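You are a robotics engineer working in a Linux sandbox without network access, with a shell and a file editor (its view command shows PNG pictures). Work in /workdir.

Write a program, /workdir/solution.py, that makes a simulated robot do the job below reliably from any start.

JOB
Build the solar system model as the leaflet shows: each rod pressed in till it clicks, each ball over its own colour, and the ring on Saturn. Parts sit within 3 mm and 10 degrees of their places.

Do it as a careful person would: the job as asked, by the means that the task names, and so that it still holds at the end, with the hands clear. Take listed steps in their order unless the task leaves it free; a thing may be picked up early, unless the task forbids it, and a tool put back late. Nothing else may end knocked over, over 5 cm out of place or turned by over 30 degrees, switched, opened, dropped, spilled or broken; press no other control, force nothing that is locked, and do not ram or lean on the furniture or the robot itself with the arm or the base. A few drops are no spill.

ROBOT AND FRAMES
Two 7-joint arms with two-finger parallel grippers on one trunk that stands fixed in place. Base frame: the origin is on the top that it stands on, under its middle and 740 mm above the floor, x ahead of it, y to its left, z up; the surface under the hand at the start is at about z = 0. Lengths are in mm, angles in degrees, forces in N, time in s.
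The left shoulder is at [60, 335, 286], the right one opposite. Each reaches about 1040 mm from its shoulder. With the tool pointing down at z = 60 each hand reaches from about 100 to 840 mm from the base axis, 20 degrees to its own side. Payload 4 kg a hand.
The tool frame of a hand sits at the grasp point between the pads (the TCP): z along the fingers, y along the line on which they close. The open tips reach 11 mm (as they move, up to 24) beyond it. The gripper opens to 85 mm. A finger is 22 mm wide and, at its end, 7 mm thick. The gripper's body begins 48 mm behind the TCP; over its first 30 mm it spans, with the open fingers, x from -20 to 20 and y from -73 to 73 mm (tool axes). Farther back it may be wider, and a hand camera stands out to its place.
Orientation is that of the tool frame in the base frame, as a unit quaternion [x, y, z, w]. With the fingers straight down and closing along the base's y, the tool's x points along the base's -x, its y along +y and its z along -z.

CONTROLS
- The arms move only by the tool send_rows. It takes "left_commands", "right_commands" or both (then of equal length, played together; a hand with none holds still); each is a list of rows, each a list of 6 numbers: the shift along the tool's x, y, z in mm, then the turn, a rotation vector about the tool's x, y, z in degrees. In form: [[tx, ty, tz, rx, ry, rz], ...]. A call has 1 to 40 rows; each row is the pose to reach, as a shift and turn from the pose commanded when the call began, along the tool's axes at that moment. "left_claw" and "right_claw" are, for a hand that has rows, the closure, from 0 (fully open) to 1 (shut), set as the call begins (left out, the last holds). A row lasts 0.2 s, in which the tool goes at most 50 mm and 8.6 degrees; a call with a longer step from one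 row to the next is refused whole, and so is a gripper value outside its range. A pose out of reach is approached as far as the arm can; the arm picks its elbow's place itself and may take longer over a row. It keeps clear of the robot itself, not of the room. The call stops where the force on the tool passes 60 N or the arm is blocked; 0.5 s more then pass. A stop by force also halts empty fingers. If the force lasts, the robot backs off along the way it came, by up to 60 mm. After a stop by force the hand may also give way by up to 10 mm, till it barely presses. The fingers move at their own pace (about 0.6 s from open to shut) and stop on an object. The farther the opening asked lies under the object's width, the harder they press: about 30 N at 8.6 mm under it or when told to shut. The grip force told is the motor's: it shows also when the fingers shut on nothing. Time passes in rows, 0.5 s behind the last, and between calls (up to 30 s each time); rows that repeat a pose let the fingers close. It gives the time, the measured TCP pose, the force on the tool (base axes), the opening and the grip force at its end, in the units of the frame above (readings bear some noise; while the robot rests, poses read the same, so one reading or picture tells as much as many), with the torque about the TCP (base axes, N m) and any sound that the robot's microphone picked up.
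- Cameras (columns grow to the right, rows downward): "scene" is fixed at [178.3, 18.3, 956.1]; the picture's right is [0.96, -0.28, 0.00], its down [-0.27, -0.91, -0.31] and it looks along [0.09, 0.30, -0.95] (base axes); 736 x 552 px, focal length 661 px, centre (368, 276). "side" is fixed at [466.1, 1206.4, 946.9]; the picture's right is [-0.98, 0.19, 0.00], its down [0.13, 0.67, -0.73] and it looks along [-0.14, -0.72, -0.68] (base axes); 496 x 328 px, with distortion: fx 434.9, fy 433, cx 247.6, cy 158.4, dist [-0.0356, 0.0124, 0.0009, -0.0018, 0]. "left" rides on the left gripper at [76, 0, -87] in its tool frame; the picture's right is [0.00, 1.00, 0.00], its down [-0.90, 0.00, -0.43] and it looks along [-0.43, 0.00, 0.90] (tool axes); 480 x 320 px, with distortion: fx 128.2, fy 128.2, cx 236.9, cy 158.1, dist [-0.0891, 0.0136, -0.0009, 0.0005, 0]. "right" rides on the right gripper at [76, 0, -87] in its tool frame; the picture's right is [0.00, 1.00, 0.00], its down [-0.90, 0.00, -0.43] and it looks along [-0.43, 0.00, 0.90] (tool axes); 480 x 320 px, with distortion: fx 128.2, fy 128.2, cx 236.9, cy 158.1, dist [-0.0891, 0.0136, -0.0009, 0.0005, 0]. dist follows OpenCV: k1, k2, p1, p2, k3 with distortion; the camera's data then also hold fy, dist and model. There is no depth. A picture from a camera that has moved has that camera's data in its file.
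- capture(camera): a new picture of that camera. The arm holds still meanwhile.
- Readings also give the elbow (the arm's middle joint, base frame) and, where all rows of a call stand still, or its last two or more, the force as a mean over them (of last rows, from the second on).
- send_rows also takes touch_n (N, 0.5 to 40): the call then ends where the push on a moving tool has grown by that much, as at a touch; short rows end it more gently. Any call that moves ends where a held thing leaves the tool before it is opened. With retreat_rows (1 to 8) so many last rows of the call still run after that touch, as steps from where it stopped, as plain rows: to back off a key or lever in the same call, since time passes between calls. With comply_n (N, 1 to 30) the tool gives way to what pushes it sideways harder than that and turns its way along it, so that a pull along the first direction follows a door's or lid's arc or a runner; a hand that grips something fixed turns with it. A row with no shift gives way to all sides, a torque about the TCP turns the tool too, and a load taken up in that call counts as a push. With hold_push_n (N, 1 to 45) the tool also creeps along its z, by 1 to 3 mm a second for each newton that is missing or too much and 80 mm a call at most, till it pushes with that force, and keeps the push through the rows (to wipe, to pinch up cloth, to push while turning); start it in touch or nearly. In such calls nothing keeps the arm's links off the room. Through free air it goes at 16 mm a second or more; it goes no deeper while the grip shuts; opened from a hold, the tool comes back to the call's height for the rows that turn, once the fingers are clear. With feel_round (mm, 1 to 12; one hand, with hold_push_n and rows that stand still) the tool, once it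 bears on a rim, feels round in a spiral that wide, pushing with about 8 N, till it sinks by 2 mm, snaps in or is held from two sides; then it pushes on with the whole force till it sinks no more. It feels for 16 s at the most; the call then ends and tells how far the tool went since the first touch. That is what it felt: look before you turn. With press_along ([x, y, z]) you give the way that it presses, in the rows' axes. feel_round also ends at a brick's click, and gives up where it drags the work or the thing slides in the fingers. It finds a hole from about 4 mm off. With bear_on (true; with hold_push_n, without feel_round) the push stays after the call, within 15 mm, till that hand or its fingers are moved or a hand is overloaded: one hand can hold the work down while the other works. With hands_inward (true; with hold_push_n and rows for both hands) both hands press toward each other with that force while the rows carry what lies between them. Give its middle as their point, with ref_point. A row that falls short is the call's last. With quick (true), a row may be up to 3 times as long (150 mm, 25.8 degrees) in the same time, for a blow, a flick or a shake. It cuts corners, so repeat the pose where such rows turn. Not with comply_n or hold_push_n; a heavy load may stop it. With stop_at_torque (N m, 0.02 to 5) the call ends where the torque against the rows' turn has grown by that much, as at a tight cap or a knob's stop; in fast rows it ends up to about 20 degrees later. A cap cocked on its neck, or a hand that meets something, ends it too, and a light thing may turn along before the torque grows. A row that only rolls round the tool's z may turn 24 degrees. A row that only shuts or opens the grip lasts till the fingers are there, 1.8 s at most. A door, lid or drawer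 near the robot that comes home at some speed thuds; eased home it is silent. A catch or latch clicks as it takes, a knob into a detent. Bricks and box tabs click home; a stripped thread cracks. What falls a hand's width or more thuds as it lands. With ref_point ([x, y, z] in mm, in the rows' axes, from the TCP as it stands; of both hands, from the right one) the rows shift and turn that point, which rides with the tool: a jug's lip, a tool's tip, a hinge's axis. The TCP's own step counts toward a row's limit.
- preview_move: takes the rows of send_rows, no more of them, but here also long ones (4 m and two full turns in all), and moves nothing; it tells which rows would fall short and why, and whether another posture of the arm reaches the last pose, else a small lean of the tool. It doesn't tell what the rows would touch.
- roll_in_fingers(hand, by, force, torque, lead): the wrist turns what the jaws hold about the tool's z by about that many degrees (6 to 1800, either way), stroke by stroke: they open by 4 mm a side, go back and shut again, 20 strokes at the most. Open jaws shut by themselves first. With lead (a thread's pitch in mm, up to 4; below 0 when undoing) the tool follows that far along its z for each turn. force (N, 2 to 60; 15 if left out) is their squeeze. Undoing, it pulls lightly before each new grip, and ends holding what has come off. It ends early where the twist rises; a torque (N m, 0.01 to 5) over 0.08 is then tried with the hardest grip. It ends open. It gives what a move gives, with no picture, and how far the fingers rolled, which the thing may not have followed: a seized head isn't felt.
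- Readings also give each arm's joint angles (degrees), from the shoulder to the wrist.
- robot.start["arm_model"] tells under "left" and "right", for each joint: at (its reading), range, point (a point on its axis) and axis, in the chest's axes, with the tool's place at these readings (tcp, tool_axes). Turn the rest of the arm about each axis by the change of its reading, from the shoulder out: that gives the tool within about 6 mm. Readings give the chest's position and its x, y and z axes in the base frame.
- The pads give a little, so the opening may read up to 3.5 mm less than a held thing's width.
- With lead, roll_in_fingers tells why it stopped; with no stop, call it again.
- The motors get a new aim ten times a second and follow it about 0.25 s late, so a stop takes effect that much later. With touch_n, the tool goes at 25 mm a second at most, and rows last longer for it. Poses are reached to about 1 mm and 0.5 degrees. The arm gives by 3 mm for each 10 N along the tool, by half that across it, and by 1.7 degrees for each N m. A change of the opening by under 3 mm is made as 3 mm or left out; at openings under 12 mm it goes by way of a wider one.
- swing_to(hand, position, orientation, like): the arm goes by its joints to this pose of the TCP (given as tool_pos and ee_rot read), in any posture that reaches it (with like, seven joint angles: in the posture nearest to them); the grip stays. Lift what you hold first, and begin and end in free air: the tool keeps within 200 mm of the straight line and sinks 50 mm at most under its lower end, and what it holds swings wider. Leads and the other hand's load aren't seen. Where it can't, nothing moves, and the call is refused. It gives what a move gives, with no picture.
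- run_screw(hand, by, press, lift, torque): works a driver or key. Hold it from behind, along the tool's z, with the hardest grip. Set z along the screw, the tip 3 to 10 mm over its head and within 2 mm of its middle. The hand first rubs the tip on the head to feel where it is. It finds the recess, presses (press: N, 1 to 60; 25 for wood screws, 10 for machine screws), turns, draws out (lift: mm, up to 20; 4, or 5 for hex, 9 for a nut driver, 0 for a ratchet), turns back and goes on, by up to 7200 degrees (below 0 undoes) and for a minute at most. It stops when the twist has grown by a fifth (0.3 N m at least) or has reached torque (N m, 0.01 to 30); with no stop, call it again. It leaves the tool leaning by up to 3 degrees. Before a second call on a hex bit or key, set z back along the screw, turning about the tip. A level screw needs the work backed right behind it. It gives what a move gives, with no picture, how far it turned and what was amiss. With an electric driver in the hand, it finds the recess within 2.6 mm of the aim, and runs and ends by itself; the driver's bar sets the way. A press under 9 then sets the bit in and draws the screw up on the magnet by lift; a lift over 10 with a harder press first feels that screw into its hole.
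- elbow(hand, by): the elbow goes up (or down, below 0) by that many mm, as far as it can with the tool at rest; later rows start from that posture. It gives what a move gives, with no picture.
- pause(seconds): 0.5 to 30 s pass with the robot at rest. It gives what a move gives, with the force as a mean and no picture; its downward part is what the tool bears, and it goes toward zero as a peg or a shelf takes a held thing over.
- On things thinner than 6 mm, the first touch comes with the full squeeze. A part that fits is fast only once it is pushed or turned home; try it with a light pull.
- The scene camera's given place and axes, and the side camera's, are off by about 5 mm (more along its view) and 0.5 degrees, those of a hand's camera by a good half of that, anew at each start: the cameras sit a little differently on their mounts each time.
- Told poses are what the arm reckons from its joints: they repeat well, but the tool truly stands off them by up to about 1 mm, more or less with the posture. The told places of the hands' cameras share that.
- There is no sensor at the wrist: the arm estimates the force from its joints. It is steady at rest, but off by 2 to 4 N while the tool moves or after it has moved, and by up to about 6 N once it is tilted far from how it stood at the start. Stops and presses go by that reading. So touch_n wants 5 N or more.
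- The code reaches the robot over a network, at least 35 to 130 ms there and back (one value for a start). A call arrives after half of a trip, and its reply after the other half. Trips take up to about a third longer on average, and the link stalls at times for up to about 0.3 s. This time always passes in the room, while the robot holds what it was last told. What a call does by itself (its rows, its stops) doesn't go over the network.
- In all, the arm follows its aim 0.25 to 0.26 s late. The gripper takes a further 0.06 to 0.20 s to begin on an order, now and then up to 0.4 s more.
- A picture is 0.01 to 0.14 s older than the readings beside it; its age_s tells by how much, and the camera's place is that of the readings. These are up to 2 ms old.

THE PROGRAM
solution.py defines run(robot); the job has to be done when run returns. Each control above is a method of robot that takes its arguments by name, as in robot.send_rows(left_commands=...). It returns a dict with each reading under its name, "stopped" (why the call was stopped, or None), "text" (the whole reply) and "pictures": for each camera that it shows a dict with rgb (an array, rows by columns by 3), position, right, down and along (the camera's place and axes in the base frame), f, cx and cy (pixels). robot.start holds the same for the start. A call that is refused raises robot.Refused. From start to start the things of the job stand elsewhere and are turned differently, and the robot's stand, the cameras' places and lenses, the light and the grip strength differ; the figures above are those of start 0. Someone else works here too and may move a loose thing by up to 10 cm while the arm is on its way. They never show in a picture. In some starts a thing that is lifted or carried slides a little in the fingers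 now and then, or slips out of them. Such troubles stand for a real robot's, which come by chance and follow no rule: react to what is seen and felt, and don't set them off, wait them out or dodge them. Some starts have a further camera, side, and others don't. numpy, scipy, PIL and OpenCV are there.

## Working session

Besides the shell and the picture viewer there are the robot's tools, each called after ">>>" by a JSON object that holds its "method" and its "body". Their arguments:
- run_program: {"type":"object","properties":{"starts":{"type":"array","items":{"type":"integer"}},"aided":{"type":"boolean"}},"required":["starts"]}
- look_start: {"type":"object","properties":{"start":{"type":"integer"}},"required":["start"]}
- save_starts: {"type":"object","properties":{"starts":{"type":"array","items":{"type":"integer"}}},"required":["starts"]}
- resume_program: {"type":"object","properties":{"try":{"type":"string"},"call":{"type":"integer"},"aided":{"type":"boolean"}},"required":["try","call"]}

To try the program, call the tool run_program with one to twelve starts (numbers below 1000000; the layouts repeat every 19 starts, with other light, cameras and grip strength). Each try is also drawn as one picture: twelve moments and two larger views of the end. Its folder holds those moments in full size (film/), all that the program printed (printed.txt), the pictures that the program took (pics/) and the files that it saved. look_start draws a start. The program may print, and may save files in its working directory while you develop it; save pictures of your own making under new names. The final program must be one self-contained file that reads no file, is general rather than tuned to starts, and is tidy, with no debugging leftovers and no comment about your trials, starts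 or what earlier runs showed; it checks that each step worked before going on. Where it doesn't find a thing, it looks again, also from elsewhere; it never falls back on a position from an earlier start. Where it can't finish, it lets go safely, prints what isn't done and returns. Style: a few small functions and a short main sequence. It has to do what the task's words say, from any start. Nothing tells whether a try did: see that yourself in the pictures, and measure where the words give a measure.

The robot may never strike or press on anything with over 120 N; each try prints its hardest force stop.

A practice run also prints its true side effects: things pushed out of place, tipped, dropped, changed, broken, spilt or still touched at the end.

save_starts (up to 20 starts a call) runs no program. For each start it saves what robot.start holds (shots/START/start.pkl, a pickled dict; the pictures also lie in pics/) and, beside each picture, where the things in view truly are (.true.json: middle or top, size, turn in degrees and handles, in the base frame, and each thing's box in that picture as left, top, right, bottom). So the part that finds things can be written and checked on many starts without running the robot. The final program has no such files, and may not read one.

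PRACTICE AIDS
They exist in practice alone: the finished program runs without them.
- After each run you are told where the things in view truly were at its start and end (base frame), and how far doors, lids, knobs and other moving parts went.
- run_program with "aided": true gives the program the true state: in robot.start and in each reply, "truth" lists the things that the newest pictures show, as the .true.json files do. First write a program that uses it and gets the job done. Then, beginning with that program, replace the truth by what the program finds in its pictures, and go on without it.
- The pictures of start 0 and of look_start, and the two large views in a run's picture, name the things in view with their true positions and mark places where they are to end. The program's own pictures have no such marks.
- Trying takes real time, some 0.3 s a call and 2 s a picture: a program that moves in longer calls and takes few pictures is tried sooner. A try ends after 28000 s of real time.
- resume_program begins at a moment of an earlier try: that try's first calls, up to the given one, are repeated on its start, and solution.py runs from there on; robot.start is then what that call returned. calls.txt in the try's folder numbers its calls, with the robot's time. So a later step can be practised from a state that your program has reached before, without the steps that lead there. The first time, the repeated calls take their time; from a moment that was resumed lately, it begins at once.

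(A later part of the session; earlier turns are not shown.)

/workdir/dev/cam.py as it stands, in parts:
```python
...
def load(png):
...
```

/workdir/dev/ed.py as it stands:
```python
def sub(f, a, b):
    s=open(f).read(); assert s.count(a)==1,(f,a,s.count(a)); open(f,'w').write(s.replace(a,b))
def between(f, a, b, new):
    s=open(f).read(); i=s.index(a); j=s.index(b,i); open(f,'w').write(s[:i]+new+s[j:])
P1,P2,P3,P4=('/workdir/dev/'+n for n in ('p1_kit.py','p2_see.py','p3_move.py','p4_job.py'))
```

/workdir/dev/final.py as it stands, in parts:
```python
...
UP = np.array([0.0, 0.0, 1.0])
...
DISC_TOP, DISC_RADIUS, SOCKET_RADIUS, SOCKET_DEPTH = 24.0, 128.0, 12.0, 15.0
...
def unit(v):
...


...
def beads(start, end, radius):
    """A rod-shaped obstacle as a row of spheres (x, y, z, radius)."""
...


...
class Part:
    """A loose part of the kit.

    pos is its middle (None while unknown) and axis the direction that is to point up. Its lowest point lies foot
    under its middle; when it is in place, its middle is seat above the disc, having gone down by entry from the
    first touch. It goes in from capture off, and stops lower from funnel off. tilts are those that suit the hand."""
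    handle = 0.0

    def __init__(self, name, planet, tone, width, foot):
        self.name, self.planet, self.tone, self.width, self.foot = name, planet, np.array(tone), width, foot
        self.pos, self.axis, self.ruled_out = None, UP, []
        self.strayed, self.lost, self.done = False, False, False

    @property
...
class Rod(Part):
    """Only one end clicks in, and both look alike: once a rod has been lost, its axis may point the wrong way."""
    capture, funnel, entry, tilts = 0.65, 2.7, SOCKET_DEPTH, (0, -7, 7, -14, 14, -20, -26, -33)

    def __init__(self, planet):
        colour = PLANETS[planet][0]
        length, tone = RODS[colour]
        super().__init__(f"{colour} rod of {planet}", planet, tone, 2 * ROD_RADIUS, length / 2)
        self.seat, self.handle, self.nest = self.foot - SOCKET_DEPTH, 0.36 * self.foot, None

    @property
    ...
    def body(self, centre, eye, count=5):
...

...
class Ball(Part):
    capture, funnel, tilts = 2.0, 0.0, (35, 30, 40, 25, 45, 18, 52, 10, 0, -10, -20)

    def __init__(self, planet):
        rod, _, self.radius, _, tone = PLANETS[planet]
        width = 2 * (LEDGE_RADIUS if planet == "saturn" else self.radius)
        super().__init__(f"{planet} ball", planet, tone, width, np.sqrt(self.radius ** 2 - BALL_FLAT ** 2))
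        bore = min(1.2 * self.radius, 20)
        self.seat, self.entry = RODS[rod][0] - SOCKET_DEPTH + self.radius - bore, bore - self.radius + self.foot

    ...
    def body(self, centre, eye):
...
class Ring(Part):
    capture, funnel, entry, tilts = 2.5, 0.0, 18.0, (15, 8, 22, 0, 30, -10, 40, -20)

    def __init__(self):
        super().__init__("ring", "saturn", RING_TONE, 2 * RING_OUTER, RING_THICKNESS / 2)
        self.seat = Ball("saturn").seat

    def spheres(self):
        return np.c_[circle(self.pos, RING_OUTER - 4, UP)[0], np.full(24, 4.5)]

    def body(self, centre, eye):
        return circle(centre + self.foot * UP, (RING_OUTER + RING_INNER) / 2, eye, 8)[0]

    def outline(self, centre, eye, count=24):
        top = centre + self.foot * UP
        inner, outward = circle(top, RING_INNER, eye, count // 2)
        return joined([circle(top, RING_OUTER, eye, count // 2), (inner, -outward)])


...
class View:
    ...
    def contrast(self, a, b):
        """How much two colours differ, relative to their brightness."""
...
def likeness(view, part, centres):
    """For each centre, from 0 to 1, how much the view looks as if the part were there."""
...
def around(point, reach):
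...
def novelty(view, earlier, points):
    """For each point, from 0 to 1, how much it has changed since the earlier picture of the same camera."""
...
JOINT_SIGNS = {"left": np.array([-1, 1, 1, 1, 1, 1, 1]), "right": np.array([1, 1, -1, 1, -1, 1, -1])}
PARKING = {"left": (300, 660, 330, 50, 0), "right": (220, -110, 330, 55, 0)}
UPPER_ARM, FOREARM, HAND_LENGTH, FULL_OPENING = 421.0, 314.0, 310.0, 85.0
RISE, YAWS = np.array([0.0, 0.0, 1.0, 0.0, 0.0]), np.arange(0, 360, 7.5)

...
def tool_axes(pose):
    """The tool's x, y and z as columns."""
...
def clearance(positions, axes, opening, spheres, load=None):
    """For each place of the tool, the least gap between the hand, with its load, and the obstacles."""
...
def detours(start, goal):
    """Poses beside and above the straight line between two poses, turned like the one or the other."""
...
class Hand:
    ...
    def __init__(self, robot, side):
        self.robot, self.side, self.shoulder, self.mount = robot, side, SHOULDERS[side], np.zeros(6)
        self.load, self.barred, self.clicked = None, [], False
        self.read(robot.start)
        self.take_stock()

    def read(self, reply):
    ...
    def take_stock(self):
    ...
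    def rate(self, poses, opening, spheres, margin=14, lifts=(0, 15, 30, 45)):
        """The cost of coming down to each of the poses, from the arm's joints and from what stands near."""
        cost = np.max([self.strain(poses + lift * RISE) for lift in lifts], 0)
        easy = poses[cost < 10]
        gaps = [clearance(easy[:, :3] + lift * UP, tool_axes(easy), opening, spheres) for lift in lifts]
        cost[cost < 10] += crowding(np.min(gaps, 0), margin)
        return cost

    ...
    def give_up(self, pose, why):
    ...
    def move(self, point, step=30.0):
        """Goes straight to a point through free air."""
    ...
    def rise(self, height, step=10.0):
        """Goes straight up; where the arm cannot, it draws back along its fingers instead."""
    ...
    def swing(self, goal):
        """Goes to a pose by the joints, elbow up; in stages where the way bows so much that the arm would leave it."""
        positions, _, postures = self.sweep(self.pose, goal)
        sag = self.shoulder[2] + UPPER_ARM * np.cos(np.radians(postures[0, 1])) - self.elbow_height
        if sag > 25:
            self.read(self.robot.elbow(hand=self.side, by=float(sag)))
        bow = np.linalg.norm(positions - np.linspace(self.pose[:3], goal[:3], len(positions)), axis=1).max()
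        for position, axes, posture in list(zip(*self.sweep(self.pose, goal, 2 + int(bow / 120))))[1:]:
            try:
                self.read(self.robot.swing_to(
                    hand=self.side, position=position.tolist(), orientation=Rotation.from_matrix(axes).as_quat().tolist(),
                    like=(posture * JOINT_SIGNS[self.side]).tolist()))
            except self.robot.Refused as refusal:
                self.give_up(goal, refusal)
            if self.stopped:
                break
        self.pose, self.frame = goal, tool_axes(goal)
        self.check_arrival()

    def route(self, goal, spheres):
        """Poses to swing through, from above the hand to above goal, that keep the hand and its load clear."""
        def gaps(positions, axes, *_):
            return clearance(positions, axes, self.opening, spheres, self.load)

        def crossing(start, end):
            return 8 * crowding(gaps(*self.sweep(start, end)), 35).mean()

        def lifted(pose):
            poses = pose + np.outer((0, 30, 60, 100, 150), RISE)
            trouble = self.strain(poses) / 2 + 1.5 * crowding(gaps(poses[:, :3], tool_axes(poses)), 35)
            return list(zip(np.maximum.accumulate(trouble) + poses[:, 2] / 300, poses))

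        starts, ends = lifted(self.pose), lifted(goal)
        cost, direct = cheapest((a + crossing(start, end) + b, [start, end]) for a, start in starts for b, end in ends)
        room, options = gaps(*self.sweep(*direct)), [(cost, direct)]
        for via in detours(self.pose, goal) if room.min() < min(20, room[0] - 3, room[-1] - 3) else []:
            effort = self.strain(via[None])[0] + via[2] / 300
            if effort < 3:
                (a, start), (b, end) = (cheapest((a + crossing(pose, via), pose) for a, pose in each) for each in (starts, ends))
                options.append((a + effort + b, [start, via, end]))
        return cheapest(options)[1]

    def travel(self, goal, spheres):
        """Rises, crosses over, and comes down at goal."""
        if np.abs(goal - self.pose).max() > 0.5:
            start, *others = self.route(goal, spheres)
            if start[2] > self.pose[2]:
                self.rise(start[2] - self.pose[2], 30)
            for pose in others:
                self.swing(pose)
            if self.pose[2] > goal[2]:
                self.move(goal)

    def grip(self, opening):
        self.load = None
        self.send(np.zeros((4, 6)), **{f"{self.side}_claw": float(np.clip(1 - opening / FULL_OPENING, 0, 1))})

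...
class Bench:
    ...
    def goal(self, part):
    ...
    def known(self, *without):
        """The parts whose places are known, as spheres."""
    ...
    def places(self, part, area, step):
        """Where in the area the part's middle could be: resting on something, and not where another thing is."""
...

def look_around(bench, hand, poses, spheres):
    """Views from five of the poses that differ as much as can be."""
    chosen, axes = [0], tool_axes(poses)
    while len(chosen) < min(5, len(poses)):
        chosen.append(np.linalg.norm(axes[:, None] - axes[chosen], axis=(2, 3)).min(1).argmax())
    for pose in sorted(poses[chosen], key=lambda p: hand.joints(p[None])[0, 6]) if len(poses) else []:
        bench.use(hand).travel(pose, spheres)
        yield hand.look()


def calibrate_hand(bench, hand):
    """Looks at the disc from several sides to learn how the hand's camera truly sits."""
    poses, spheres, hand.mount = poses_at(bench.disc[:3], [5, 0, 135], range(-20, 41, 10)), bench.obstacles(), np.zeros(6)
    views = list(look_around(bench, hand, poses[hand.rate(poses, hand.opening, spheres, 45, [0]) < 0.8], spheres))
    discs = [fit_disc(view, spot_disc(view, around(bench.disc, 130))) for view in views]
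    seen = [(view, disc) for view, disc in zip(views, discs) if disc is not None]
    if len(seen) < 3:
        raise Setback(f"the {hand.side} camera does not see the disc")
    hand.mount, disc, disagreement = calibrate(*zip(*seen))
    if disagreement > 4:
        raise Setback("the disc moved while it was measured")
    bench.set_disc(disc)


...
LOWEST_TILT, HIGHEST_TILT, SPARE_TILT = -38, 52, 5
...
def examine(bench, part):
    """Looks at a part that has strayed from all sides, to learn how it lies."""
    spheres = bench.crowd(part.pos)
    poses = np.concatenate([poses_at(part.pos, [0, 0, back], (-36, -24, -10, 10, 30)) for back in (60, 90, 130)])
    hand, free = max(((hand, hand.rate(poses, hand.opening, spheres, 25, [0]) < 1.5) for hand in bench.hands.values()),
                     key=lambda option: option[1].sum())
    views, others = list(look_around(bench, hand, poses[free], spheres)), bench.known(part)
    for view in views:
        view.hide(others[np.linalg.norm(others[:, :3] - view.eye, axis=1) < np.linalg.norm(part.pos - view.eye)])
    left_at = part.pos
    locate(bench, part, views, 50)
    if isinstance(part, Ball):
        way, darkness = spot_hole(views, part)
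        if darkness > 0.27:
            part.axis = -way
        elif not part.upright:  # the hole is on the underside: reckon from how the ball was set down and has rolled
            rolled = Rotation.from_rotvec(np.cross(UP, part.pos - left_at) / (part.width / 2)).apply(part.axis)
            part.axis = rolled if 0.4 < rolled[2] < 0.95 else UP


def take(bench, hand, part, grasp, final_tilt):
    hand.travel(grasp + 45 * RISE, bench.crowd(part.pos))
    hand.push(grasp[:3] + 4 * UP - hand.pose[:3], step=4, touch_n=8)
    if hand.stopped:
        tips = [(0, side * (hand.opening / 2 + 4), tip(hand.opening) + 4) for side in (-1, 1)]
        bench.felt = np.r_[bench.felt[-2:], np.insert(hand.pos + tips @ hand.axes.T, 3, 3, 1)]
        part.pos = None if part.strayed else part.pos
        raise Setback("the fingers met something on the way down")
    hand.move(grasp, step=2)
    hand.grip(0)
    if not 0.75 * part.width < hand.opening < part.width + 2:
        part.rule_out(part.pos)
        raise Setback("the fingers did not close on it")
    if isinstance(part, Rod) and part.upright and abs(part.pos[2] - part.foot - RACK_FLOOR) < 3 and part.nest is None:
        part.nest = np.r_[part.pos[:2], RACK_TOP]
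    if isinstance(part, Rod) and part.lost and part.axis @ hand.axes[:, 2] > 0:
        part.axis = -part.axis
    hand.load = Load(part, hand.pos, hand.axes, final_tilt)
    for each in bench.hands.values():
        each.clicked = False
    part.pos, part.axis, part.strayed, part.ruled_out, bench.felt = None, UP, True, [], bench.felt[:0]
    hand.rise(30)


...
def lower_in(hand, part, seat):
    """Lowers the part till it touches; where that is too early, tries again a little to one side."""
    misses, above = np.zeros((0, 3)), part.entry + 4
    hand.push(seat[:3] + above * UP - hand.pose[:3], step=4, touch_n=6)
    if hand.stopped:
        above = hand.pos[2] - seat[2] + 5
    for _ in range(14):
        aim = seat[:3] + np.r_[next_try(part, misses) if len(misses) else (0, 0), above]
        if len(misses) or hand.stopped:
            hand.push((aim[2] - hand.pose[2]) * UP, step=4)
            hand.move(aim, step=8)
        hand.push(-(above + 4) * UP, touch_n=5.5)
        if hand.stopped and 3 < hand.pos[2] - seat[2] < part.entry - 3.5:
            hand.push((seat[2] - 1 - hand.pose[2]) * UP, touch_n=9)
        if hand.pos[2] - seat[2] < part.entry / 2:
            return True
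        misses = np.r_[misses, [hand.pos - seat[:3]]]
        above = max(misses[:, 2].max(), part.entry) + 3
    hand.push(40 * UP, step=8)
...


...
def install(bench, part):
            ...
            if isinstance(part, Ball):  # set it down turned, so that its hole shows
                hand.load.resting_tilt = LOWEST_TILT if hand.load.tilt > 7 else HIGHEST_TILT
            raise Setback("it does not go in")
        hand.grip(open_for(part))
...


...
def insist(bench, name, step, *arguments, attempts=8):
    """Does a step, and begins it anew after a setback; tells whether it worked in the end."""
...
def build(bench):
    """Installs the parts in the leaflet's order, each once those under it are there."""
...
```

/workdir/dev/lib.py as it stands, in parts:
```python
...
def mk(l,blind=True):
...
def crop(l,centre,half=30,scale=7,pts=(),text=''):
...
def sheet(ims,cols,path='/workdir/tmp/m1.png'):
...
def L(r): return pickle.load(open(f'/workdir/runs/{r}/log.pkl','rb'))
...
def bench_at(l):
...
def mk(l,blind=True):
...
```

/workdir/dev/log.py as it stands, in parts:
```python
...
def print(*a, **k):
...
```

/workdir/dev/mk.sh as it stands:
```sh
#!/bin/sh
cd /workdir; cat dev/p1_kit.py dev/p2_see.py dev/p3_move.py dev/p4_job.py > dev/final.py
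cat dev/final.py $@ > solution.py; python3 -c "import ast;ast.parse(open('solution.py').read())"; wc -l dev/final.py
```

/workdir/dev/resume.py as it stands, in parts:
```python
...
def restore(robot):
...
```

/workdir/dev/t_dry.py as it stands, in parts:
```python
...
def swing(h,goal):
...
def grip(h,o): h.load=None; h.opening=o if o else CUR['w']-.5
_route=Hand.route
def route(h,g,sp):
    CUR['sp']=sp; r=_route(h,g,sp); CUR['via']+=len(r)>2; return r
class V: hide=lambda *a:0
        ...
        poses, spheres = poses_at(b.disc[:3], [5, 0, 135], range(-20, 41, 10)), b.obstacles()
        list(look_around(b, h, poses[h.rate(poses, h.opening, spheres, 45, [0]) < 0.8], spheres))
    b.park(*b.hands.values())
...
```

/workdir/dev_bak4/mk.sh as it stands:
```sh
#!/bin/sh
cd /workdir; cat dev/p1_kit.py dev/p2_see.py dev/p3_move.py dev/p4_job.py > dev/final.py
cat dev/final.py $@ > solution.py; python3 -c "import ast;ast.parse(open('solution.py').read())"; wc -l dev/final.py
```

```bash
cd /workdir && cat > tmp/e.py <<'E'
exec(open('dev/ed.py').read())
# kit
sub(P1,'''first touch. It goes in from capture off, and stops lower from funnel off. tilts are those that suit the hand."""''',
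 '''first touch. It goes in from capture off, stops lower from funnel off, and cannot fall once it is in by catch.
    tilts are those that suit the hand. It has strayed once it has left its holder, and is lost while it is not
    known which way up it is."""''')
sub(P1,"capture, funnel, entry, tilts = 0.65, 2.7, SOCKET_DEPTH,","capture, funnel, catch, entry, tilts = 0.65, 2.7, 7.5, SOCKET_DEPTH,")
sub(P1,"capture, funnel, tilts = 2.0, 0.0,","capture, funnel, catch, tilts = 2.0, 0.0, 5.0,")
sub(P1,"capture, funnel, entry, tilts = 2.5, 0.0, 18.0,","capture, funnel, catch, entry, tilts = 2.5, 0.0, 9.0, 18.0,")
sub(P4,"if hand.pos[2] - seat[2] < part.entry / 2:","if hand.pos[2] - seat[2] < part.entry - part.catch:")
# moving
sub(P3,"UPPER_ARM, FOREARM, HAND_LENGTH, FULL_OPENING = 421.0, 314.0, 310.0, 85.0\n","UPPER_ARM, FOREARM, HAND_LENGTH, FULL_OPENING, CAMERA = 421.0, 314.0, 310.0, 85.0, np.array([76.0, 0.0, -87.0])\n")
sub(P3,'''        self.load, self.barred, self.clicked = None, [], False
''','''        self.load, self.barred, self.clicked = None, [], False
        parked = np.array(PARKING["left" if side == "right" else "right"][:3])
        self.other_hand = beads(parked + 50 * UP, parked + HAND_LENGTH * UP, 80)
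''')
sub(P3,'''        easy = poses[cost < 10]
''','''        easy, spheres = poses[cost < 10], np.r_[spheres, self.other_hand]
''')
between(P3,"            try:\n                self.read(self.robot.swing_to(","            if self.stopped:\n                break",
'''            self.read(self.robot.swing_to(
                hand=self.side, position=position.tolist(), orientation=Rotation.from_matrix(axes).as_quat().tolist(),
                like=(posture * JOINT_SIGNS[self.side]).tolist()))
''')
sub(P3,"def route(self, goal, spheres):","def route(self, goal, spheres, roundabout):")
sub(P3,"return clearance(positions, axes, self.opening, spheres, self.load)","return clearance(positions, axes, self.opening, np.r_[spheres, self.other_hand], self.load)")
sub(P3,'''[(cost, direct)]
        for via in detours(self.pose, goal) if room.min() <''','''[(cost + 100 * roundabout, direct)]
        for via in detours(self.pose, goal) if roundabout or room.min() <''')
between(P3,"    def travel(self","    def grip(self",'''    def travel(self, goal, spheres, roundabout=False):
        """Rises, crosses over, and comes down at goal; by a detour where the robot refuses the first way."""
        if np.abs(goal - self.pose).max() < 0.5:
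            return
        start, *others = self.route(goal, spheres, roundabout)
        if start[2] > self.pose[2]:
            self.rise(start[2] - self.pose[2], 30)
        try:
            for pose in others:
                self.swing(pose)
        except self.robot.Refused as refusal:
            if roundabout:
                self.give_up(goal, refusal)
            self.take_stock()
            self.travel(goal, spheres, roundabout=True)
        if self.pose[2] > goal[2]:
            self.move(goal)

''')
# looking round
between(P4,"def look_around(","    for pose in sorted(poses[chosen]",'''def look_around(bench, hand, poses, spheres, traits, count):
    """Views from so many of the poses, chosen to differ as much as can be in their traits."""
    chosen = [0]
    while len(chosen) < min(count, len(poses)):
        chosen.append(np.linalg.norm(traits[:, None] - traits[chosen], axis=2).min(1).argmax())
''')
sub(P4,'''    views = list(look_around(bench, hand, poses[hand.rate(poses, hand.opening, spheres, 45, [0]) < 0.8], spheres))
''','''    poses = poses[hand.rate(poses, hand.opening, spheres, 45, [0]) < 0.8]
    views = list(look_around(bench, hand, poses, spheres, tool_axes(poses).reshape(-1, 9), 5))
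''')
sub(P4,'''    views, others = list(look_around(bench, hand, poses[free], spheres)), bench.known(part)
''','''    sights = unit(poses[:, :3] + tool_axes(poses) @ CAMERA - part.pos)
    views, others = list(look_around(bench, hand, poses[free], spheres, sights[free], 6)), bench.known(part)
''')
between(P4,"        if darkness > 0.27:","\n\ndef take(",'''        rolled = Rotation.from_rotvec(np.cross(UP, part.pos - left_at) / (part.width / 2)).apply(part.axis)
        if darkness > 0.27:
            part.axis, part.lost = -way, False
        else:  # the hole is on the underside: reckon from how the ball was set down and has rolled
            part.axis = rolled if -0.3 < rolled[2] < 0.95 and not part.lost else UP
''')
sub(P4,'''                hand.load.resting_tilt = LOWEST_TILT if hand.load.tilt > 7 else HIGHEST_TILT
''','''                part.lost, hand.load.resting_tilt = True, LOWEST_TILT if hand.load.tilt > 7 else HIGHEST_TILT
''')
E
python3 tmp/e.py && sed -i 's/lambda r, h, g, s: len(r) > 2 and say(.   via., h.side, \*r)/lambda r, h, g, s, ra: len(r) > 2 and say("   via" + " REFUSED" * ra, h.side, *r)/' dev/log.py && grep -n "via" dev/log.py
python3 - <<'E'
s=open('/workdir/dev/t_dry.py').read()
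s=s.replace("def route(h,g,sp):\n    CUR['sp']=sp; r=_route(h,g,sp)","def route(h,g,sp,ra):\n    CUR['sp']=sp; r=_route(h,g,sp,ra)")
s=s.replace("list(look_around(b, h, poses[h.rate(poses, h.opening, spheres, 45, [0]) < 0.8], spheres))","poses=poses[h.rate(poses, h.opening, spheres, 45, [0]) < 0.8]; list(look_around(b, h, poses, spheres, tool_axes(poses).reshape(-1,9),5))")
open('/workdir/dev/t_dry.py','w').write(s)
E
sh dev/mk.sh dev/log.py; (python3 dev/t_dry.py 0 1 2 3 4 5 6 7 8 9 > tmp/d1.txt 2>&1 & python3 dev/t_dry.py 10 11 12 13 14 15 16 17 18 > tmp/d2.txt 2>&1; wait); cat tmp/d1.txt tmp/d2.txt | cut -c1-200
```

```text
80:wrap(Hand, 'route', lambda r, h, g, s, ra: len(r) > 2 and say("   via" + " REFUSED" * ra, h.side, *r))
1335 dev/final.py
0 swings 126 vias 7 bend 138.5 37s nep:r35 ura:r18 mar:r45 ear:r18 ven:r30 mer:r30 sat:r25 jup:r30 sun:r35
1 swings 124 vias 5 bend 141.2 33s nep:r35 ura:r30 mar:r35 ear:r18 ven:r30 mer:r30 sat:r25 jup:r30 sun:r30
2 swings 123 vias 4 bend 140.6 34s nep:r40 ura:r30 mar:r35 ear:r18 ven:r30 mer:r30 sat:r25 jup:r30 sun:r35
   neptune ball r [ 49. 208.  98. 165.  40.]->[236. 247. 233.  30.  40.] loose 16@15 body 2@0 bounds 65
3 swings 125 vias 5 bend 139.9 35s nep:r35 ura:r30 mar:r35 ear:r18 ven:r25 mer:r35 sat:r25 jup:r30 sun:r35
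4 swings 126 vias 5 bend 140.3 33s nep:r35 ura:r30 mar:r35 ear:l-10 ven:r18 mer:r30 sat:r25 jup:r30 sun:r35
5 swings 125 vias 8 bend 140.6 35s nep:r30 ura:r30 mar:r35 ear:r25 ven:r18 mer:r35 sat:r30 jup:r30 sun:r35
6 swings 129 vias 10 bend 141.1 43s nep:r35 ura:r18 mar:r35 ear:r18 ven:l-20 mer:r30 sat:r30 jup:r30 sun:r35
7 swings 126 vias 5 bend 140.5 33s nep:r35 ura:r30 mar:r35 ear:r25 ven:l-20 mer:r30 sat:r30 jup:r30 sun:r35
8 swings 128 vias 8 bend 141.1 38s nep:r35 ura:r30 mar:r40 ear:r18 ven:r30 mer:r30 sat:r25 jup:r30 sun:r35
9 swings 123 vias 4 bend 140.6 33s nep:r35 ura:r30 mar:r35 ear:r18 ven:r35 mer:r30 sat:r25 jup:r30 sun:r35
10 swings 125 vias 5 bend 141.8 33s nep:r35 ura:r30 mar:r35 ear:r18 ven:r30 mer:r30 sat:r25 jup:r30 sun:r35
11 swings 126 vias 5 bend 140.9 34s nep:r35 ura:r30 mar:r35 ear:r18 ven:l-20 mer:r35 sat:r30 jup:r30 sun:r35
12 swings 129 vias 10 bend 140.7 42s nep:r35 ura:r18 mar:r30 ear:r18 ven:r25 mer:r35 sat:r25 jup:r30 sun:r35
13 swings 125 vias 7 bend 140.4 34s nep:r35 ura:r30 mar:r35 ear:r25 ven:r30 mer:r35 sat:r30 jup:r30 sun:r35
14 swings 126 vias 6 bend 140.2 35s nep:r35 ura:r30 mar:r35 ear:r18 ven:r18 mer:r30 sat:r30 jup:r30 sun:r35
15 swings 125 vias 6 bend 140.6 35s nep:r30 ura:r18 mar:r35 ear:r18 ven:r18 mer:r30 sat:r18 jup:r30 sun:r30
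16 swings 127 vias 8 bend 141.2 38s nep:r35 ura:r30 mar:r35 ear:r18 ven:r30 mer:r35 sat:r25 jup:r30 sun:r35
17 swings 124 vias 7 bend 141.2 33s nep:r35 ura:r30 mar:r40 ear:r25 ven:r25 mer:r35 sat:r35 jup:r30 sun:r35
   neptune ball r [ 49. 208.  69. 158.  35.]->[228. 183. 250.  45.  35.] loose 7@8 body 10@0 bounds 58
18 swings 125 vias 4 bend 140.8 33s nep:r35 ura:r30 mar:r40 ear:r18 ven:l-20 mer:r30 sat:r30 jup:r30 sun:r35
   neptune ball r [ 48. 207.  69. 135.  35.]->[273. 241. 193.  22.  35.] loose 12@6 body 12@28 bounds 52
```

```bash
cd /workdir && python3 dev/resume.py 025_start14 380 | cut -c1-600 && cat > dev/x_t2.py <<'E'

SEED, CHANCE, WANT = 5, 1.0, lambda p: p.name in ('venus ball', 'mercury ball', 'saturn ball')
def _run(robot):
    b = restore(robot)
    build(b)
    insist(b, "looking it over", review, attempts=2)
    insist(b, "clearing", let_go)
    print('not done', [p.name for p in b.parts if not p.done])
E
sh dev/mk.sh dev/log.py dev/x_slip.py dev/x_res.py dev/x_t2.py
```

```text
{'white rod of neptune': ([280.0, 258.0, 38.0], True), 'white rod of uranus': ([273.0, 379.0, 38.0], True), 'white rod of mars': ([286.0, 322.0, 38.0], True), 'grey rod of earth': ([436.0, 343.0, 49.0], True), 'grey rod of venus': ([343.0, 270.0, 49.0], True), 'grey rod of mercury': ([343.0, 385.0, 49.0], True), 'black rod of saturn': ([406.0, 418.0, 60.0], True), 'black rod of jupiter': ([423.0, 265.0, 60.0], True), 'black rod of sun': ([365.0, 331.0, 60.0], True), 'neptune ball': ([280.0, 258.0, 64.0], True), 'uranus ball': ([273.0, 380.0, 64.0], True), 'mars ball': ([98.0, 228.0, 24.0], Fal
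1335 dev/final.py
```

>>> {"method": "resume_program", "body": {"try": "025_start14", "call": 380, "aided": true}}

```text
start 14: the program ran to its end; ended at 1971 s after 637 calls; force stops 0; side effects: none; picture: runs/026_start14/film.png
truly, at the start (base frame, mm): orbit disc middle [365.0, 332.0, 12.0], turned -135.0 degrees; sun ball middle [217.0, 139.0, 39.0], turned -135.0 degrees; mercury ball middle [122.0, 152.0, 23.0], turned -119.0 degrees; venus ball middle [25.0, 147.0, 25.0], turned -146.0 degrees; earth ball middle [166.0, 88.0, 26.0], turned -135.0 degrees; mars ball middle [97.0, 228.0, 24.0], turned -147.0 degrees; jupiter ball middle [115.0, 37.0, 35.0], turned -135.0 degrees; saturn ball middle [55.0, 98.0, 30.0], turned -135.0 degrees; uranus ball middle [157.0, 199.0, 28.0], turned -135.0 degrees; neptune ball middle [46.0, 209.0, 28.0], turned -135.0 degrees; planet ring middle [562.0, 435.0, 17.0], turned 135.0 degrees; long rod middle [460.0, 467.0, 57.0], turned 135.0 degrees; medium rod middle [417.0, 509.0, 46.0], turned 135.0 degrees; medium rod middle [453.0, 544.0, 46.0], turned 135.0 degrees; medium rod middle [488.0, 580.0, 46.0], turned 135.0 degrees; short rod middle [375.0, 552.0, 35.0], turned 135.0 degrees
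truly, at the end (base frame, mm): orbit disc middle [365.0, 332.0, 12.0], turned -135.0 degrees; sun ball middle [365.0, 332.0, 118.0], turned 150.0 degrees; mercury ball middle [343.0, 386.0, 87.0], turned -67.0 degrees; venus ball middle [343.0, 271.0, 86.0], turned -136.0 degrees; earth ball middle [436.0, 345.0, 86.0], turned 75.0 degrees; mars ball middle [286.0, 322.0, 64.0], turned -25.0 degrees; jupiter ball middle [423.0, 266.0, 114.0], turned 97.0 degrees; saturn ball middle [388.0, 43.0, 18.0], turned -139.0 degrees; uranus ball middle [273.0, 380.0, 64.0], turned 143.0 degrees; neptune ball middle [281.0, 258.0, 64.0], turned -112.0 degrees; planet ring middle [562.0, 435.0, 17.0], turned 135.0 degrees; long rod middle [406.0, 419.0, 60.0], turned 135.0 degrees; medium rod middle [436.0, 345.0, 49.0], turned 135.0 degrees; medium rod middle [343.0, 271.0, 49.0], turned 113.0 degrees; medium rod middle [343.0, 386.0, 49.0], turned 173.0 degrees; short rod middle [281.0, 259.0, 38.0], turned 113.0 degrees
mars ball: it is not where it was thought to be
mars ball: it does not go in
venus ball: practice drop
mercury ball: practice drop
saturn ball: practice drop
saturn ball: the left hand did not get there (it found no way there; nothing moved)
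saturn ball: the left hand did not get there (it found no way there; nothing moved)
saturn ball: the left hand did not get there (it found no way there; nothing moved)
saturn ball: the left hand did not get there (it found no way there; nothing moved)
saturn ball: the left hand did not get there (it found no way there; nothing moved)
saturn ball: the left hand did not get there (it found no way there; nothing moved)
saturn ball: the left hand did not get there (it found no way there; nothing moved)
not done ['saturn ball', 'ring']
end 1264 s real, cpu 92
```

```bash
cd /workdir && cut -c1-230 runs/026_start14/trace.txt | grep -v "   disc\|   seat\|   like"
```

```text
[0 0] == mars ball
[13 655] PRINT mars ball: it is not where it was thought to be
[16 665] == mars ball
[18 665]    search 0.93 [168.  165.   23.5] [0.0, 0.0, 1.0] (array([-1. ,  1. ,  2.5]), 43)
[24 676]    via right [150.7 147.7 138.3 225.  -24. ] [233.6 109.7 130.   67.5 -24. ] [177.3 187.5 138.3  67.5 -24. ]
[38 706]    fit 6v score 0.71 sup 0.95 [167.1 165.6  25.2]  moved [0.1 0.1 1.7] true (array([-0.1,  0.4,  0.8]), 43)
[38 706]    hole 6v dark 0.10 tilt 76 [-0.28, 0.93, 0.23] believed [0.0, 0.0, 1.0] true (array([-0.1,  0.4,  0.8]), 43)
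[50 730]    fit 3v score 0.90 sup 0.99 [167.2 165.8  25.4]  moved [-0.4 -0.3  1.9] true (array([-0.2,  0.2,  0.6]), 43)
[56 740]    took right [168.3 165.2  68.7 150.   10. ] open 25.5 hold [-1.1  0.  13.3] 10.1
[56 740]    via right [168.3 165.2 128.7 150.   10. ] [275.4 157.7 130.   75.   10.1] [285.5 320.8 161.8  75.   10.1]
[61 751]    fit 1v score 0.90 sup 0.97 [285.6 322.4 117.8]  moved [-0.1  0.1 -0.2] true (array([0.4, 0.6, 1.2]), 43)
[103 806]    hops (0.2,0.1)16.0 (-1.8,-0.8)16.2 (1.0,-1.7)16.3 (-1.1,2.7)16.0 (2.5,2.1)15.8 (3.5,0.8)15.8 (-0.6,-2.2)16.1 (-3.1,2.9)15.6 (0.6,2.4)15.9 (4.3,0.0)15.6 (-3.5,2.2)15.9 (4.0,-0.6)15.6 (-2.5,-0.1)15.9 (-2.5,0.1)16.1
[103 806] PRINT mars ball: it does not go in
[111 823]    put [293.5  96.3  70.6  30.  -38. ] [285.7  92.4  15.8] [0.65, 0.37, 0.67]
[113 828] == mars ball
[135 868]    fit 6v score 0.86 sup 0.98 [283.8  98.9  12.7] [0.65, 0.37, 0.67] moved [ 0.1  0.1 -0.3] true (array([1.2, 0.1, 0.3]), 94)
[135 868]    hole 6v dark 0.62 tilt 96 [0.93, 0.35, -0.11] believed [0.65, 0.37, 0.67] true (array([1.2, 0.1, 0.3]), 94)
[135 868]    turn left [294.9 103.5  27.2  22.5 -38. ] 52.0
[148 890]    fit 3v score 0.90 sup 0.97 [284.8  98.6  13.7] [0.93, 0.35, -0.11] moved [1.9 0.6 0.7] true (array([ 0.2,  0.4, -0.7]), 94)
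[148 890]    turn left [295.5 103.   27.8  22.5 -38. ] 52.0
[154 901]    took left [295.5 103.   57.8  22.5 -38. ] open 25.1 hold [-0.6 -0.  18.1] 58.4
[160 923]    put [531.  550.5  94.3 270.   52. ] [530.7 536.7  37.6] [0.0, 0.0, 1.0]
[180 965]    fit 6v score 0.85 sup 0.96 [531.4 536.9  35.9]  moved [0.1 1.2 0.3] true (array([-0.4,  1.1,  0.1]), 0)
[180 965]    hole 6v dark 0.19 tilt 67 [0.43, 0.81, 0.39] believed [0.0, 0.0, 1.0] true (array([-0.4,  1.1,  0.1]), 0)
[189 983]    fit 3v score 0.87 sup 0.99 [531.5 536.9  35.8]  moved [-0.4 -0.5  0.3] true (array([-0.5,  1.1,  0.2]), 0)
[195 994]    took left [529.9 534.2  81.4  60.   18. ] open 25.5 hold [-1.5  0.  16.3] 17.9
[198 999]    fit 1v score 0.87 sup 0.97 [286.1 322.6 118.4]  moved [-0.1 -0.5 -0.1] true (array([-0.1,  0.4,  0.6]), 0)
[200 1006]    hops (0.2,-0.4)-0.8
[203 1009]    fit 1v score 0.87 sup 0.81 [286.3 321.9  64. ]  moved [ 0.4  0.3 -0.4] true (array([-0.3,  0.1, -0. ]), 0)
[203 1009] == earth ball
[215 1033]    fit 3v score 0.80 sup 1.00 [166.   88.9  26.2]  moved [-0.6  3.   0.5] true (array([-0. , -0.9, -0.2]), 0)
[222 1045]    took right [169.1  90.2  69.3 202.5  25. ] open 29.6 hold [-2.6 -0.  13.3] 25.1
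[226 1056]    fit 1v score 0.80 sup 0.57 [437.5 343.1 142. ]  moved [ 1.2 -0.1 -0. ] true (array([-0.5, -0.1, -0. ]), 0)
[228 1063]    hops (0.7,0.5)0.0n
[231 1066]    fit 1v score 0.80 sup 0.97 [436.1 344.8  87. ]  moved [-0.1  0.1  1. ] true (array([-0.1,  0.2, -1. ]), 0)
[231 1066] == venus ball
[232 1068]    via right [433.  342.2 170.2  52.5  25.1] [229.  137.  190.   52.5  25.1] [ 83.1 163.5  86.3 142.5  18. ]
[242 1088]    fit 3v score 0.83 sup 0.97 [ 25.2 147.7  24.7]  moved [-0.3 -0.   0.1] true (array([-0.2, -0.7,  0.3]), 0)
[248 1098]    took right [ 27.4 146.   69.3 142.5  18. ] open 27.7 hold [-2. -0. 15.] 18.1
[248 1098]    via right [ 27.4 146.   99.3 142.5  18. ] [145.3  95.4 190.   67.5  18.1] [311.1 256.8 152.5  67.5  18.1]
[252 1112]    ! heard: thud
[252 1112] DROP venus ball [340.1 270.3 137.6]
[252 1112] PRINT venus ball: practice drop
[255 1119] == venus ball
[257 1119]    search 0.96 [315.  261.   36.6] [0.0, 0.0, 1.0] (array([-1. ,  0. ,  0.4]), 0)
[276 1154]    fit 6v score 0.83 sup 0.91 [314.1 260.1  37. ]  moved [1.1 0.1 0.3] true (array([-0.1,  0.9,  0. ]), 0)
[276 1154]    hole 6v dark 0.00 tilt 32 [-0.53, -0.0, 0.85] believed [0.0, 0.0, 1.0] true (array([-0.1,  0.9,  0. ]), 0)
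[281 1172]    fit 1v score 0.91 sup 1.00 [314.  261.1  36.8]  moved [ 1.  -0.9  0.2] true (array([-0. , -0.1,  0.2]), 0)
[288 1195]    took right [314.  261.1  79.  352.5   0. ] open 27.7 hold [ 0.  -0.  12.1] 0.1
[291 1201]    fit 1v score 0.91 sup 1.00 [343.3 271.7 141.1]  moved [0.4 0.3 0. ] true (array([-0.3, -0.7,  0.9]), 0)
[293 1208]    hops (0.1,0.5)-0.5
[296 1211]    fit 1v score 0.91 sup 1.00 [343.  271.6  86.1]  moved [-0.2  0.3 -0.1] true (array([ 0. , -0.6, -0.1]), 0)
[296 1211] == mercury ball
[308 1230]    fit 3v score 0.79 sup 0.98 [122.2 152.5  22.6]  moved [0.7 0.5 0.2] true (array([-0.2, -0.5,  0.4]), 0)
[314 1240]    took right [128.5 152.5  69.6 180.   30. ] open 23.6 hold [-2.6 -0.  17.5] 30.0
[317 1255]    ! heard: thud
[317 1255] DROP mercury ball [179.  212.1 121.9]
[317 1255] PRINT mercury ball: practice drop
[320 1263] == mercury ball
[322 1263]    search 0.77 [345.  147.   10.4] [0.0, 0.0, 1.0] (array([0. , 1. , 0.6]), 155)
[344 1310]    fit 6v score 0.70 sup 0.87 [345.2 148.   11.6]  moved [-0.3  0.5  1.2] true (array([-0.2,  0. , -0.6]), 155)
[344 1310]    hole 6v dark 0.91 tilt 155 [-0.2, -0.37, -0.91] believed [0.0, 0.0, 1.0] true (array([-0.2,  0. , -0.6]), 155)
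[344 1310]    turn left [342.1 140.6  29.6 247.5 -20. ] 52.0
[357 1334]    fit 3v score 0.69 sup 0.90 [344.9 146.9  12.3] [-0.2, -0.37, -0.91] moved [-0.8 -0.1  0.3] true (array([ 0.1,  1.1, -1.3]), 155)
[357 1334]    turn left [337.4 141.2  29.2 217.5 -26. ] 52.0
[357 1334]    via left [341.8 139.8  82.8 247.5 -20. ] [366.7 226.3 190.  217.5 -26. ] [337.4 141.2  74.2 217.5 -26. ]
[363 1349]    took left [337.4 141.2  59.2 217.5 -26. ] open 23.6 hold [-0.9  0.  19.1] 131.0
[370 1369]    put [527.3 550.6  93.1 285.   52. ] [531.4 536.7  35.7] [0.42, -0.89, 0.19]
[389 1408]    fit 6v score 0.78 sup 0.93 [530.9 536.8  34.8] [0.42, -0.89, 0.19] moved [ 0.5 -0.4 -1.2] true (array([0.1, 0.2, 0.2]), 76)
[389 1408]    hole 6v dark 0.32 tilt 86 [0.31, -0.95, 0.07] believed [0.42, -0.89, 0.19] true (array([0.1, 0.2, 0.2]), 76)
[389 1408]    turn left [532.  534.1  54.4 292.5  -2. ] 52.0
[397 1418]    fit 3v score 0.76 sup 0.98 [531.1 536.3  35.2] [0.31, -0.95, 0.07] moved [-0.2  0.4 -0.8] true (array([-0.1,  0.7, -0.2]), 76)
[397 1418]    turn left [532.9 532.   54.2 292.5  -8. ] 52.0
[402 1427]    took left [532.9 532.   84.2 292.5  -8. ] open 23.9 hold [-2.1 -0.  19.5] 77.9
[409 1453]    put [538.1 524.5  94.1 120.   52. ] [531.6 536.5  35.4] [-0.16, 0.41, 0.9]
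[429 1490]    fit 6v score 0.76 sup 0.95 [531.2 536.2  35.1] [-0.16, 0.41, 0.9] moved [ 0.6 -0.8 -0.9] true (array([-0.2,  0.8, -0.1]), 17)
[429 1490]    hole 6v dark 0.20 tilt 73 [0.43, 0.86, 0.29] believed [-0.16, 0.41, 0.9] true (array([-0.2,  0.8, -0.1]), 17)
[429 1490]    turn left [529.2 541.   51.6 112.5 -20. ] 6.0
[437 1508]    fit 3v score 0.78 sup 0.94 [531.2 536.3  35.3] [-0.19, 0.39, 0.9] moved [ 1.  -0.4 -0.7] true (array([-0.2,  0.7, -0.3]), 17)
[437 1508]    turn left [529.3 541.   51.6 112.5 -20. ] 6.0
[443 1518]    took left [529.3 541.   81.6 112.5 -20. ] open 23.6 hold [ 0.9  0.  17.2] 5.5
[446 1524]    fit 1v score 0.78 sup 1.00 [343.  385.4 139.5]  moved [ 0.2 -0.6 -0. ] true (array([-1. ,  0.6,  0.5]), 10)
[449 1531]    hops (-0.6,0.2)4.1 (0.1,0.4)3.9
[452 1534]    fit 1v score 0.78 sup 0.80 [343.4 385.1  86.2]  moved [ 0.2  0.2 -0.4] true (array([-0.4,  0.9,  0.8]), 0)
[452 1534] == saturn ball
[458 1551]    fit 2v score 0.56 sup 0.68 [54.5 97.6 29.1]  moved [0.4 1.  0.1] true (array([0.5, 0.4, 0.9]), 0)
[464 1562]    took right [ 55.7  98.5  67.8 217.5  30. ] open 43.3 hold [-2.6  0.   8.6] 30.0
[467 1569]    ! heard: thud
[467 1569] DROP saturn ball [118.4 155.4 154.6]
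[467 1569] PRINT saturn ball: practice drop
[470 1577] == saturn ball
[472 1577]    search 0.30 [189.  99.  29.] [0.0, 0.0, 1.0] (array([199., -56., -11.]), 127)
[474 1580]    search 0.56 [ -57. -102.   17.] [0.0, 0.0, 1.0] (array([445., 145.,   1.]), 127)
[475 1582]    via left [300. 660. 330.  50.   0.] [ 71.5 114.3 250.   50.    0. ] [ -26.5 -119.6   65.5  330.   -36. ]
[482 1602]    via REFUSED left [ -48.5 -122.9  144.9  -67.3   -9.9] [ -52.4 -127.1  130.   262.5  -36. ] [ -61.6 -137.    95.5  262.5  -36. ]
[483 1607] PRINT saturn ball: the left hand did not get there (it found no way there; nothing moved)
[485 1611]    via left [ -52.8 -127.4  204.7  -97.2  -36.2] [ 53.  108.8 250.   50.    0. ] [300. 660. 330.  50.   0.]
[490 1630] == saturn ball
[490 1630]    via left [300. 660. 330.  50.   0.] [143.2  89.8 190.   50.    0. ] [ -41.4 -102.   255.6    0.   -10. ]
[495 1645]    via left [ -41.4 -102.   105.6    0.   -10. ] [ -99.6 -172.5  190.   330.   -36. ] [ -26.5 -119.6   65.5  330.   -36. ]
[502 1658]    via REFUSED left [ -55.8 -112.   136.6  -82.7  -10. ] [ -82.7 -201.4  130.   195.   -36. ] [ -91.1 -111.1  125.5  195.   -36. ]
[502 1658] PRINT saturn ball: the left hand did not get there (it found no way there; nothing moved)
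[504 1664]    via left [ -55.8 -112.   181.6  -82.7  -10. ] [132.7  81.9 130.   50.    0. ] [300. 660. 330.  50.   0.]
[507 1679] == saturn ball
[507 1679]    via left [300. 660. 330.  50.   0.] [125.6  83.5 250.   50.    0. ] [ -65.3 -108.3  226.1   37.5   10. ]
[509 1689]    via REFUSED left [125.   83.8 250.2  50.1   0. ] [  55.8 -114.   130.    50.1    0. ] [ -65.3 -108.3  226.1   37.5   10. ]
[510 1693] PRINT saturn ball: the left hand did not get there (it found no way there; nothing moved)
[512 1697]    via left [  55.7 -114.3  324.5   50.1    0. ] [ 43.2 145.1 250.   50.    0. ] [300. 660. 330.  50.   0.]
[517 1712] == saturn ball
[517 1712]    via left [300. 660. 330.  50.   0.] [115.5  82.7 130.   50.    0. ] [ -78.8 -107.8  295.    15.    10. ]
[519 1723]    via REFUSED left [115.5  83.1 189.8  49.9   0. ] [  42.6 -114.8  130.    49.9    0. ] [ -78.8 -107.8  295.    15.    10. ]
[521 1729] PRINT saturn ball: the left hand did not get there (it found no way there; nothing moved)
[523 1732]    via left [  42.6 -114.6  174.9   49.9    0. ] [119.8 117.8 190.   49.9   0. ] [300. 660. 330.  50.   0.]
[526 1744] == saturn ball
[526 1744]    via left [300. 660. 330.  50.   0.] [ 72.3 113.8 190.   50.    0. ] [ -25.3 -120.3  199.2  330.   -24. ]
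[531 1761]    via REFUSED left [ -25.3 -120.4   98.7  -29.9  -24. ] [ -38.  -130.3  190.   292.5  -36. ] [ -43.5 -134.6   65.5  292.5  -36. ]
[531 1761] PRINT saturn ball: the left hand did not get there (it found no way there; nothing moved)
[533 1767]    via left [ -25.3 -120.4  203.7  -29.9  -24. ] [ 72.3 113.7 190.   50.    0. ] [300. 660. 330.  50.   0.]
[537 1783] == saturn ball
[537 1783]    via left [300. 660. 330.  50.   0.] [ 60.2 122.4 250.  337.5 -10. ] [ -42.6 -108.   255.6  337.5  -10. ]
[548 1806]    via REFUSED left [ -59.5 -117.8  105.3  -97.8   -9.9] [-127.9  -58.1  190.   232.5  -36. ] [ -89.2 -144.    89.8  232.5  -36. ]
[548 1806] PRINT saturn ball: the left hand did not get there (it found no way there; nothing moved)
[550 1811]    via left [ -59.5 -117.8  150.3  -97.8   -9.9] [130.   77.8 130.   50.    0. ] [300. 660. 330.  50.   0.]
[553 1827] == saturn ball
[553 1827]    via left [300. 660. 330.  50.   0.] [136.5  83.5 130.   50.    0. ] [ -50.7 -110.3  136.1  307.5  -10. ]
[563 1849]    via REFUSED left [ -28.8 -123.3   95.5  -37.6  -35.7] [ -70.5 -208.9  130.   -37.6  -35.7] [ -73. -118.  145.  225.  -10.]
[563 1849] PRINT saturn ball: the left hand did not get there (it found no way there; nothing moved)
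[565 1855]    via left [ -28.8 -123.3  170.5  -37.6  -35.7] [ 69.8 111.7 130.   50.    0. ] [300. 660. 330.  50.   0.]
[570 1872] == jupiter ball
[579 1888]    fit 3v score 0.78 sup 0.98 [115.5  38.   34.4]  moved [-0.1  0.1  0.2] true (array([-0.5, -1. ,  0.6]), 0)
[585 1898]    took right [116.8  38.   72.6 180.   30. ] open 45.2 hold [-3.2 -0.   7.4] 30.3
[588 1908]    fit 1v score 0.78 sup 0.88 [423.3 265.2 172.4]  moved [0.4 0.2 0.3] true (array([-0.3, -0.2, -0.4]), 0)
[590 1915]    hops (0.3,0.4)-0.5n
[593 1919]    fit 1v score 0.78 sup 1.00 [422.9 266.2 114.9]  moved [0.3 0.3 0.9] true (array([ 0.1, -0.2, -0.9]), 0)
[593 1919] == sun ball
[604 1937]    fit 3v score 0.93 sup 0.99 [217.5 139.7  38.3]  moved [-0.1 -0.1 -0.1] true (array([-0.5, -0.7,  0.7]), 0)
[610 1947]    took right [218.2 139.5  75.4 165.   35. ] open 53.2 hold [-3.6  0.   6.3] 35.0
[614 1955]    fit 1v score 0.93 sup 0.84 [365.2 332.6 177.3]  moved [ 0.1 -0.2  0.5] true (array([-0.2,  0.4, -0.3]), 0)
[616 1962]    hops (0.1,0.3)-0.9n
[619 1966]    fit 1v score 0.93 sup 0.98 [365.2 332.6 119. ]  moved [0.  0.5 1. ] true (array([-0.2, -0.6, -1. ]), 0)
[623 1970] review ['saturn ball', 'ring']
[623 1970] PRINT not done ['saturn ball', 'ring']
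[623 1970] PRINT end 1264 s real, cpu 92
```

View /workdir/runs/026_start14/film.png

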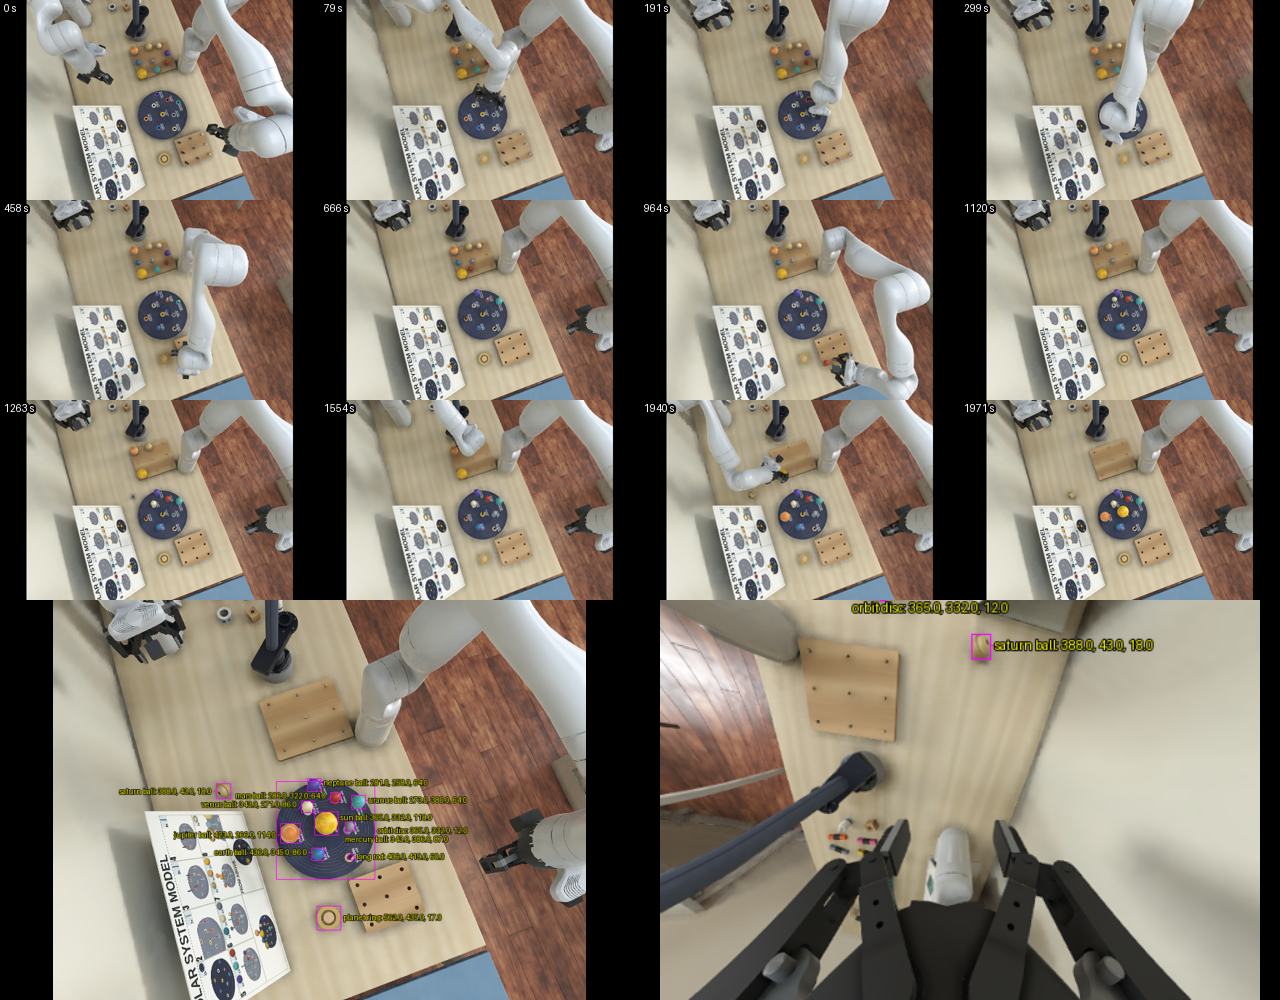

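```bash
cd /workdir && cat > tmp/v.py <<'E'
exec(open('/workdir/dev/lib.py').read())
l0=L('025_start14'); first=[l for l in l0 if l['hand']=='scene' and l['part'] is None][-1]
ls=L('026_start14')
l=[l for l in ls if l['call']==472][0]; h=[l for l in ls if l['call']==474][0]
b,p=bench_at(l); v=mk(l); e=mk(first)
p.axis=UP
cells=b.places(p,around(np.array([388,43.]),9),1.5)
for ax in (UP,np.array([1.,0,0])):
    p.axis=ax; cells=b.places(p,around(np.array([388,43.]),9),1.5)
    new=novelty(v,e,p.body(cells,e.eye)).mean(1); lk=likeness(v,p,cells); i=(new*lk).argmax(); print(ax,cells[i],new[i].round(2),lk[i].round(2),new.max().round(2),lk.max().round(2))
    lk=likeness(mk(h),p,cells); print(' hand',lk.max().round(2))
ims=[crop(first,(388,43,18),half=30,scale=6),crop(l,(388,43,18),half=30,scale=6),crop(l,(189,99,29),half=30,scale=6),crop(h,(-57,-102,17),half=30,scale=6),crop(h,(388,43,18),half=30,scale=6),crop(l,(-57,-102,17),half=30,scale=6)]
d=v.contrast(v.image,e.image); d=np.uint8(np.clip(d/0.2,0,1)*255); d=cv2.resize(d,(1080,810),interpolation=cv2.INTER_AREA)
sheet(ims,3); a=cv2.imread('tmp/m1.png'); cv2.imwrite('tmp/m1.png',np.vstack([a,np.dstack([d]*3)]))
E
python3 tmp/v.py
```

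```text
Traceback (most recent call last):
  File "/workdir/tmp/v.py", line 10, in <module>
    new=novelty(v,e,p.body(cells,e.eye)).mean(1); lk=likeness(v,p,cells); i=(new*lk).argmax(); print(ax,cells[i],new[i].round(2),lk[i].round(2),new.max().round(2),lk.max().round(2))
                                                                            ~~~~~~~~~~~~~~~^^
ValueError: attempt to get argmax of an empty sequence
```

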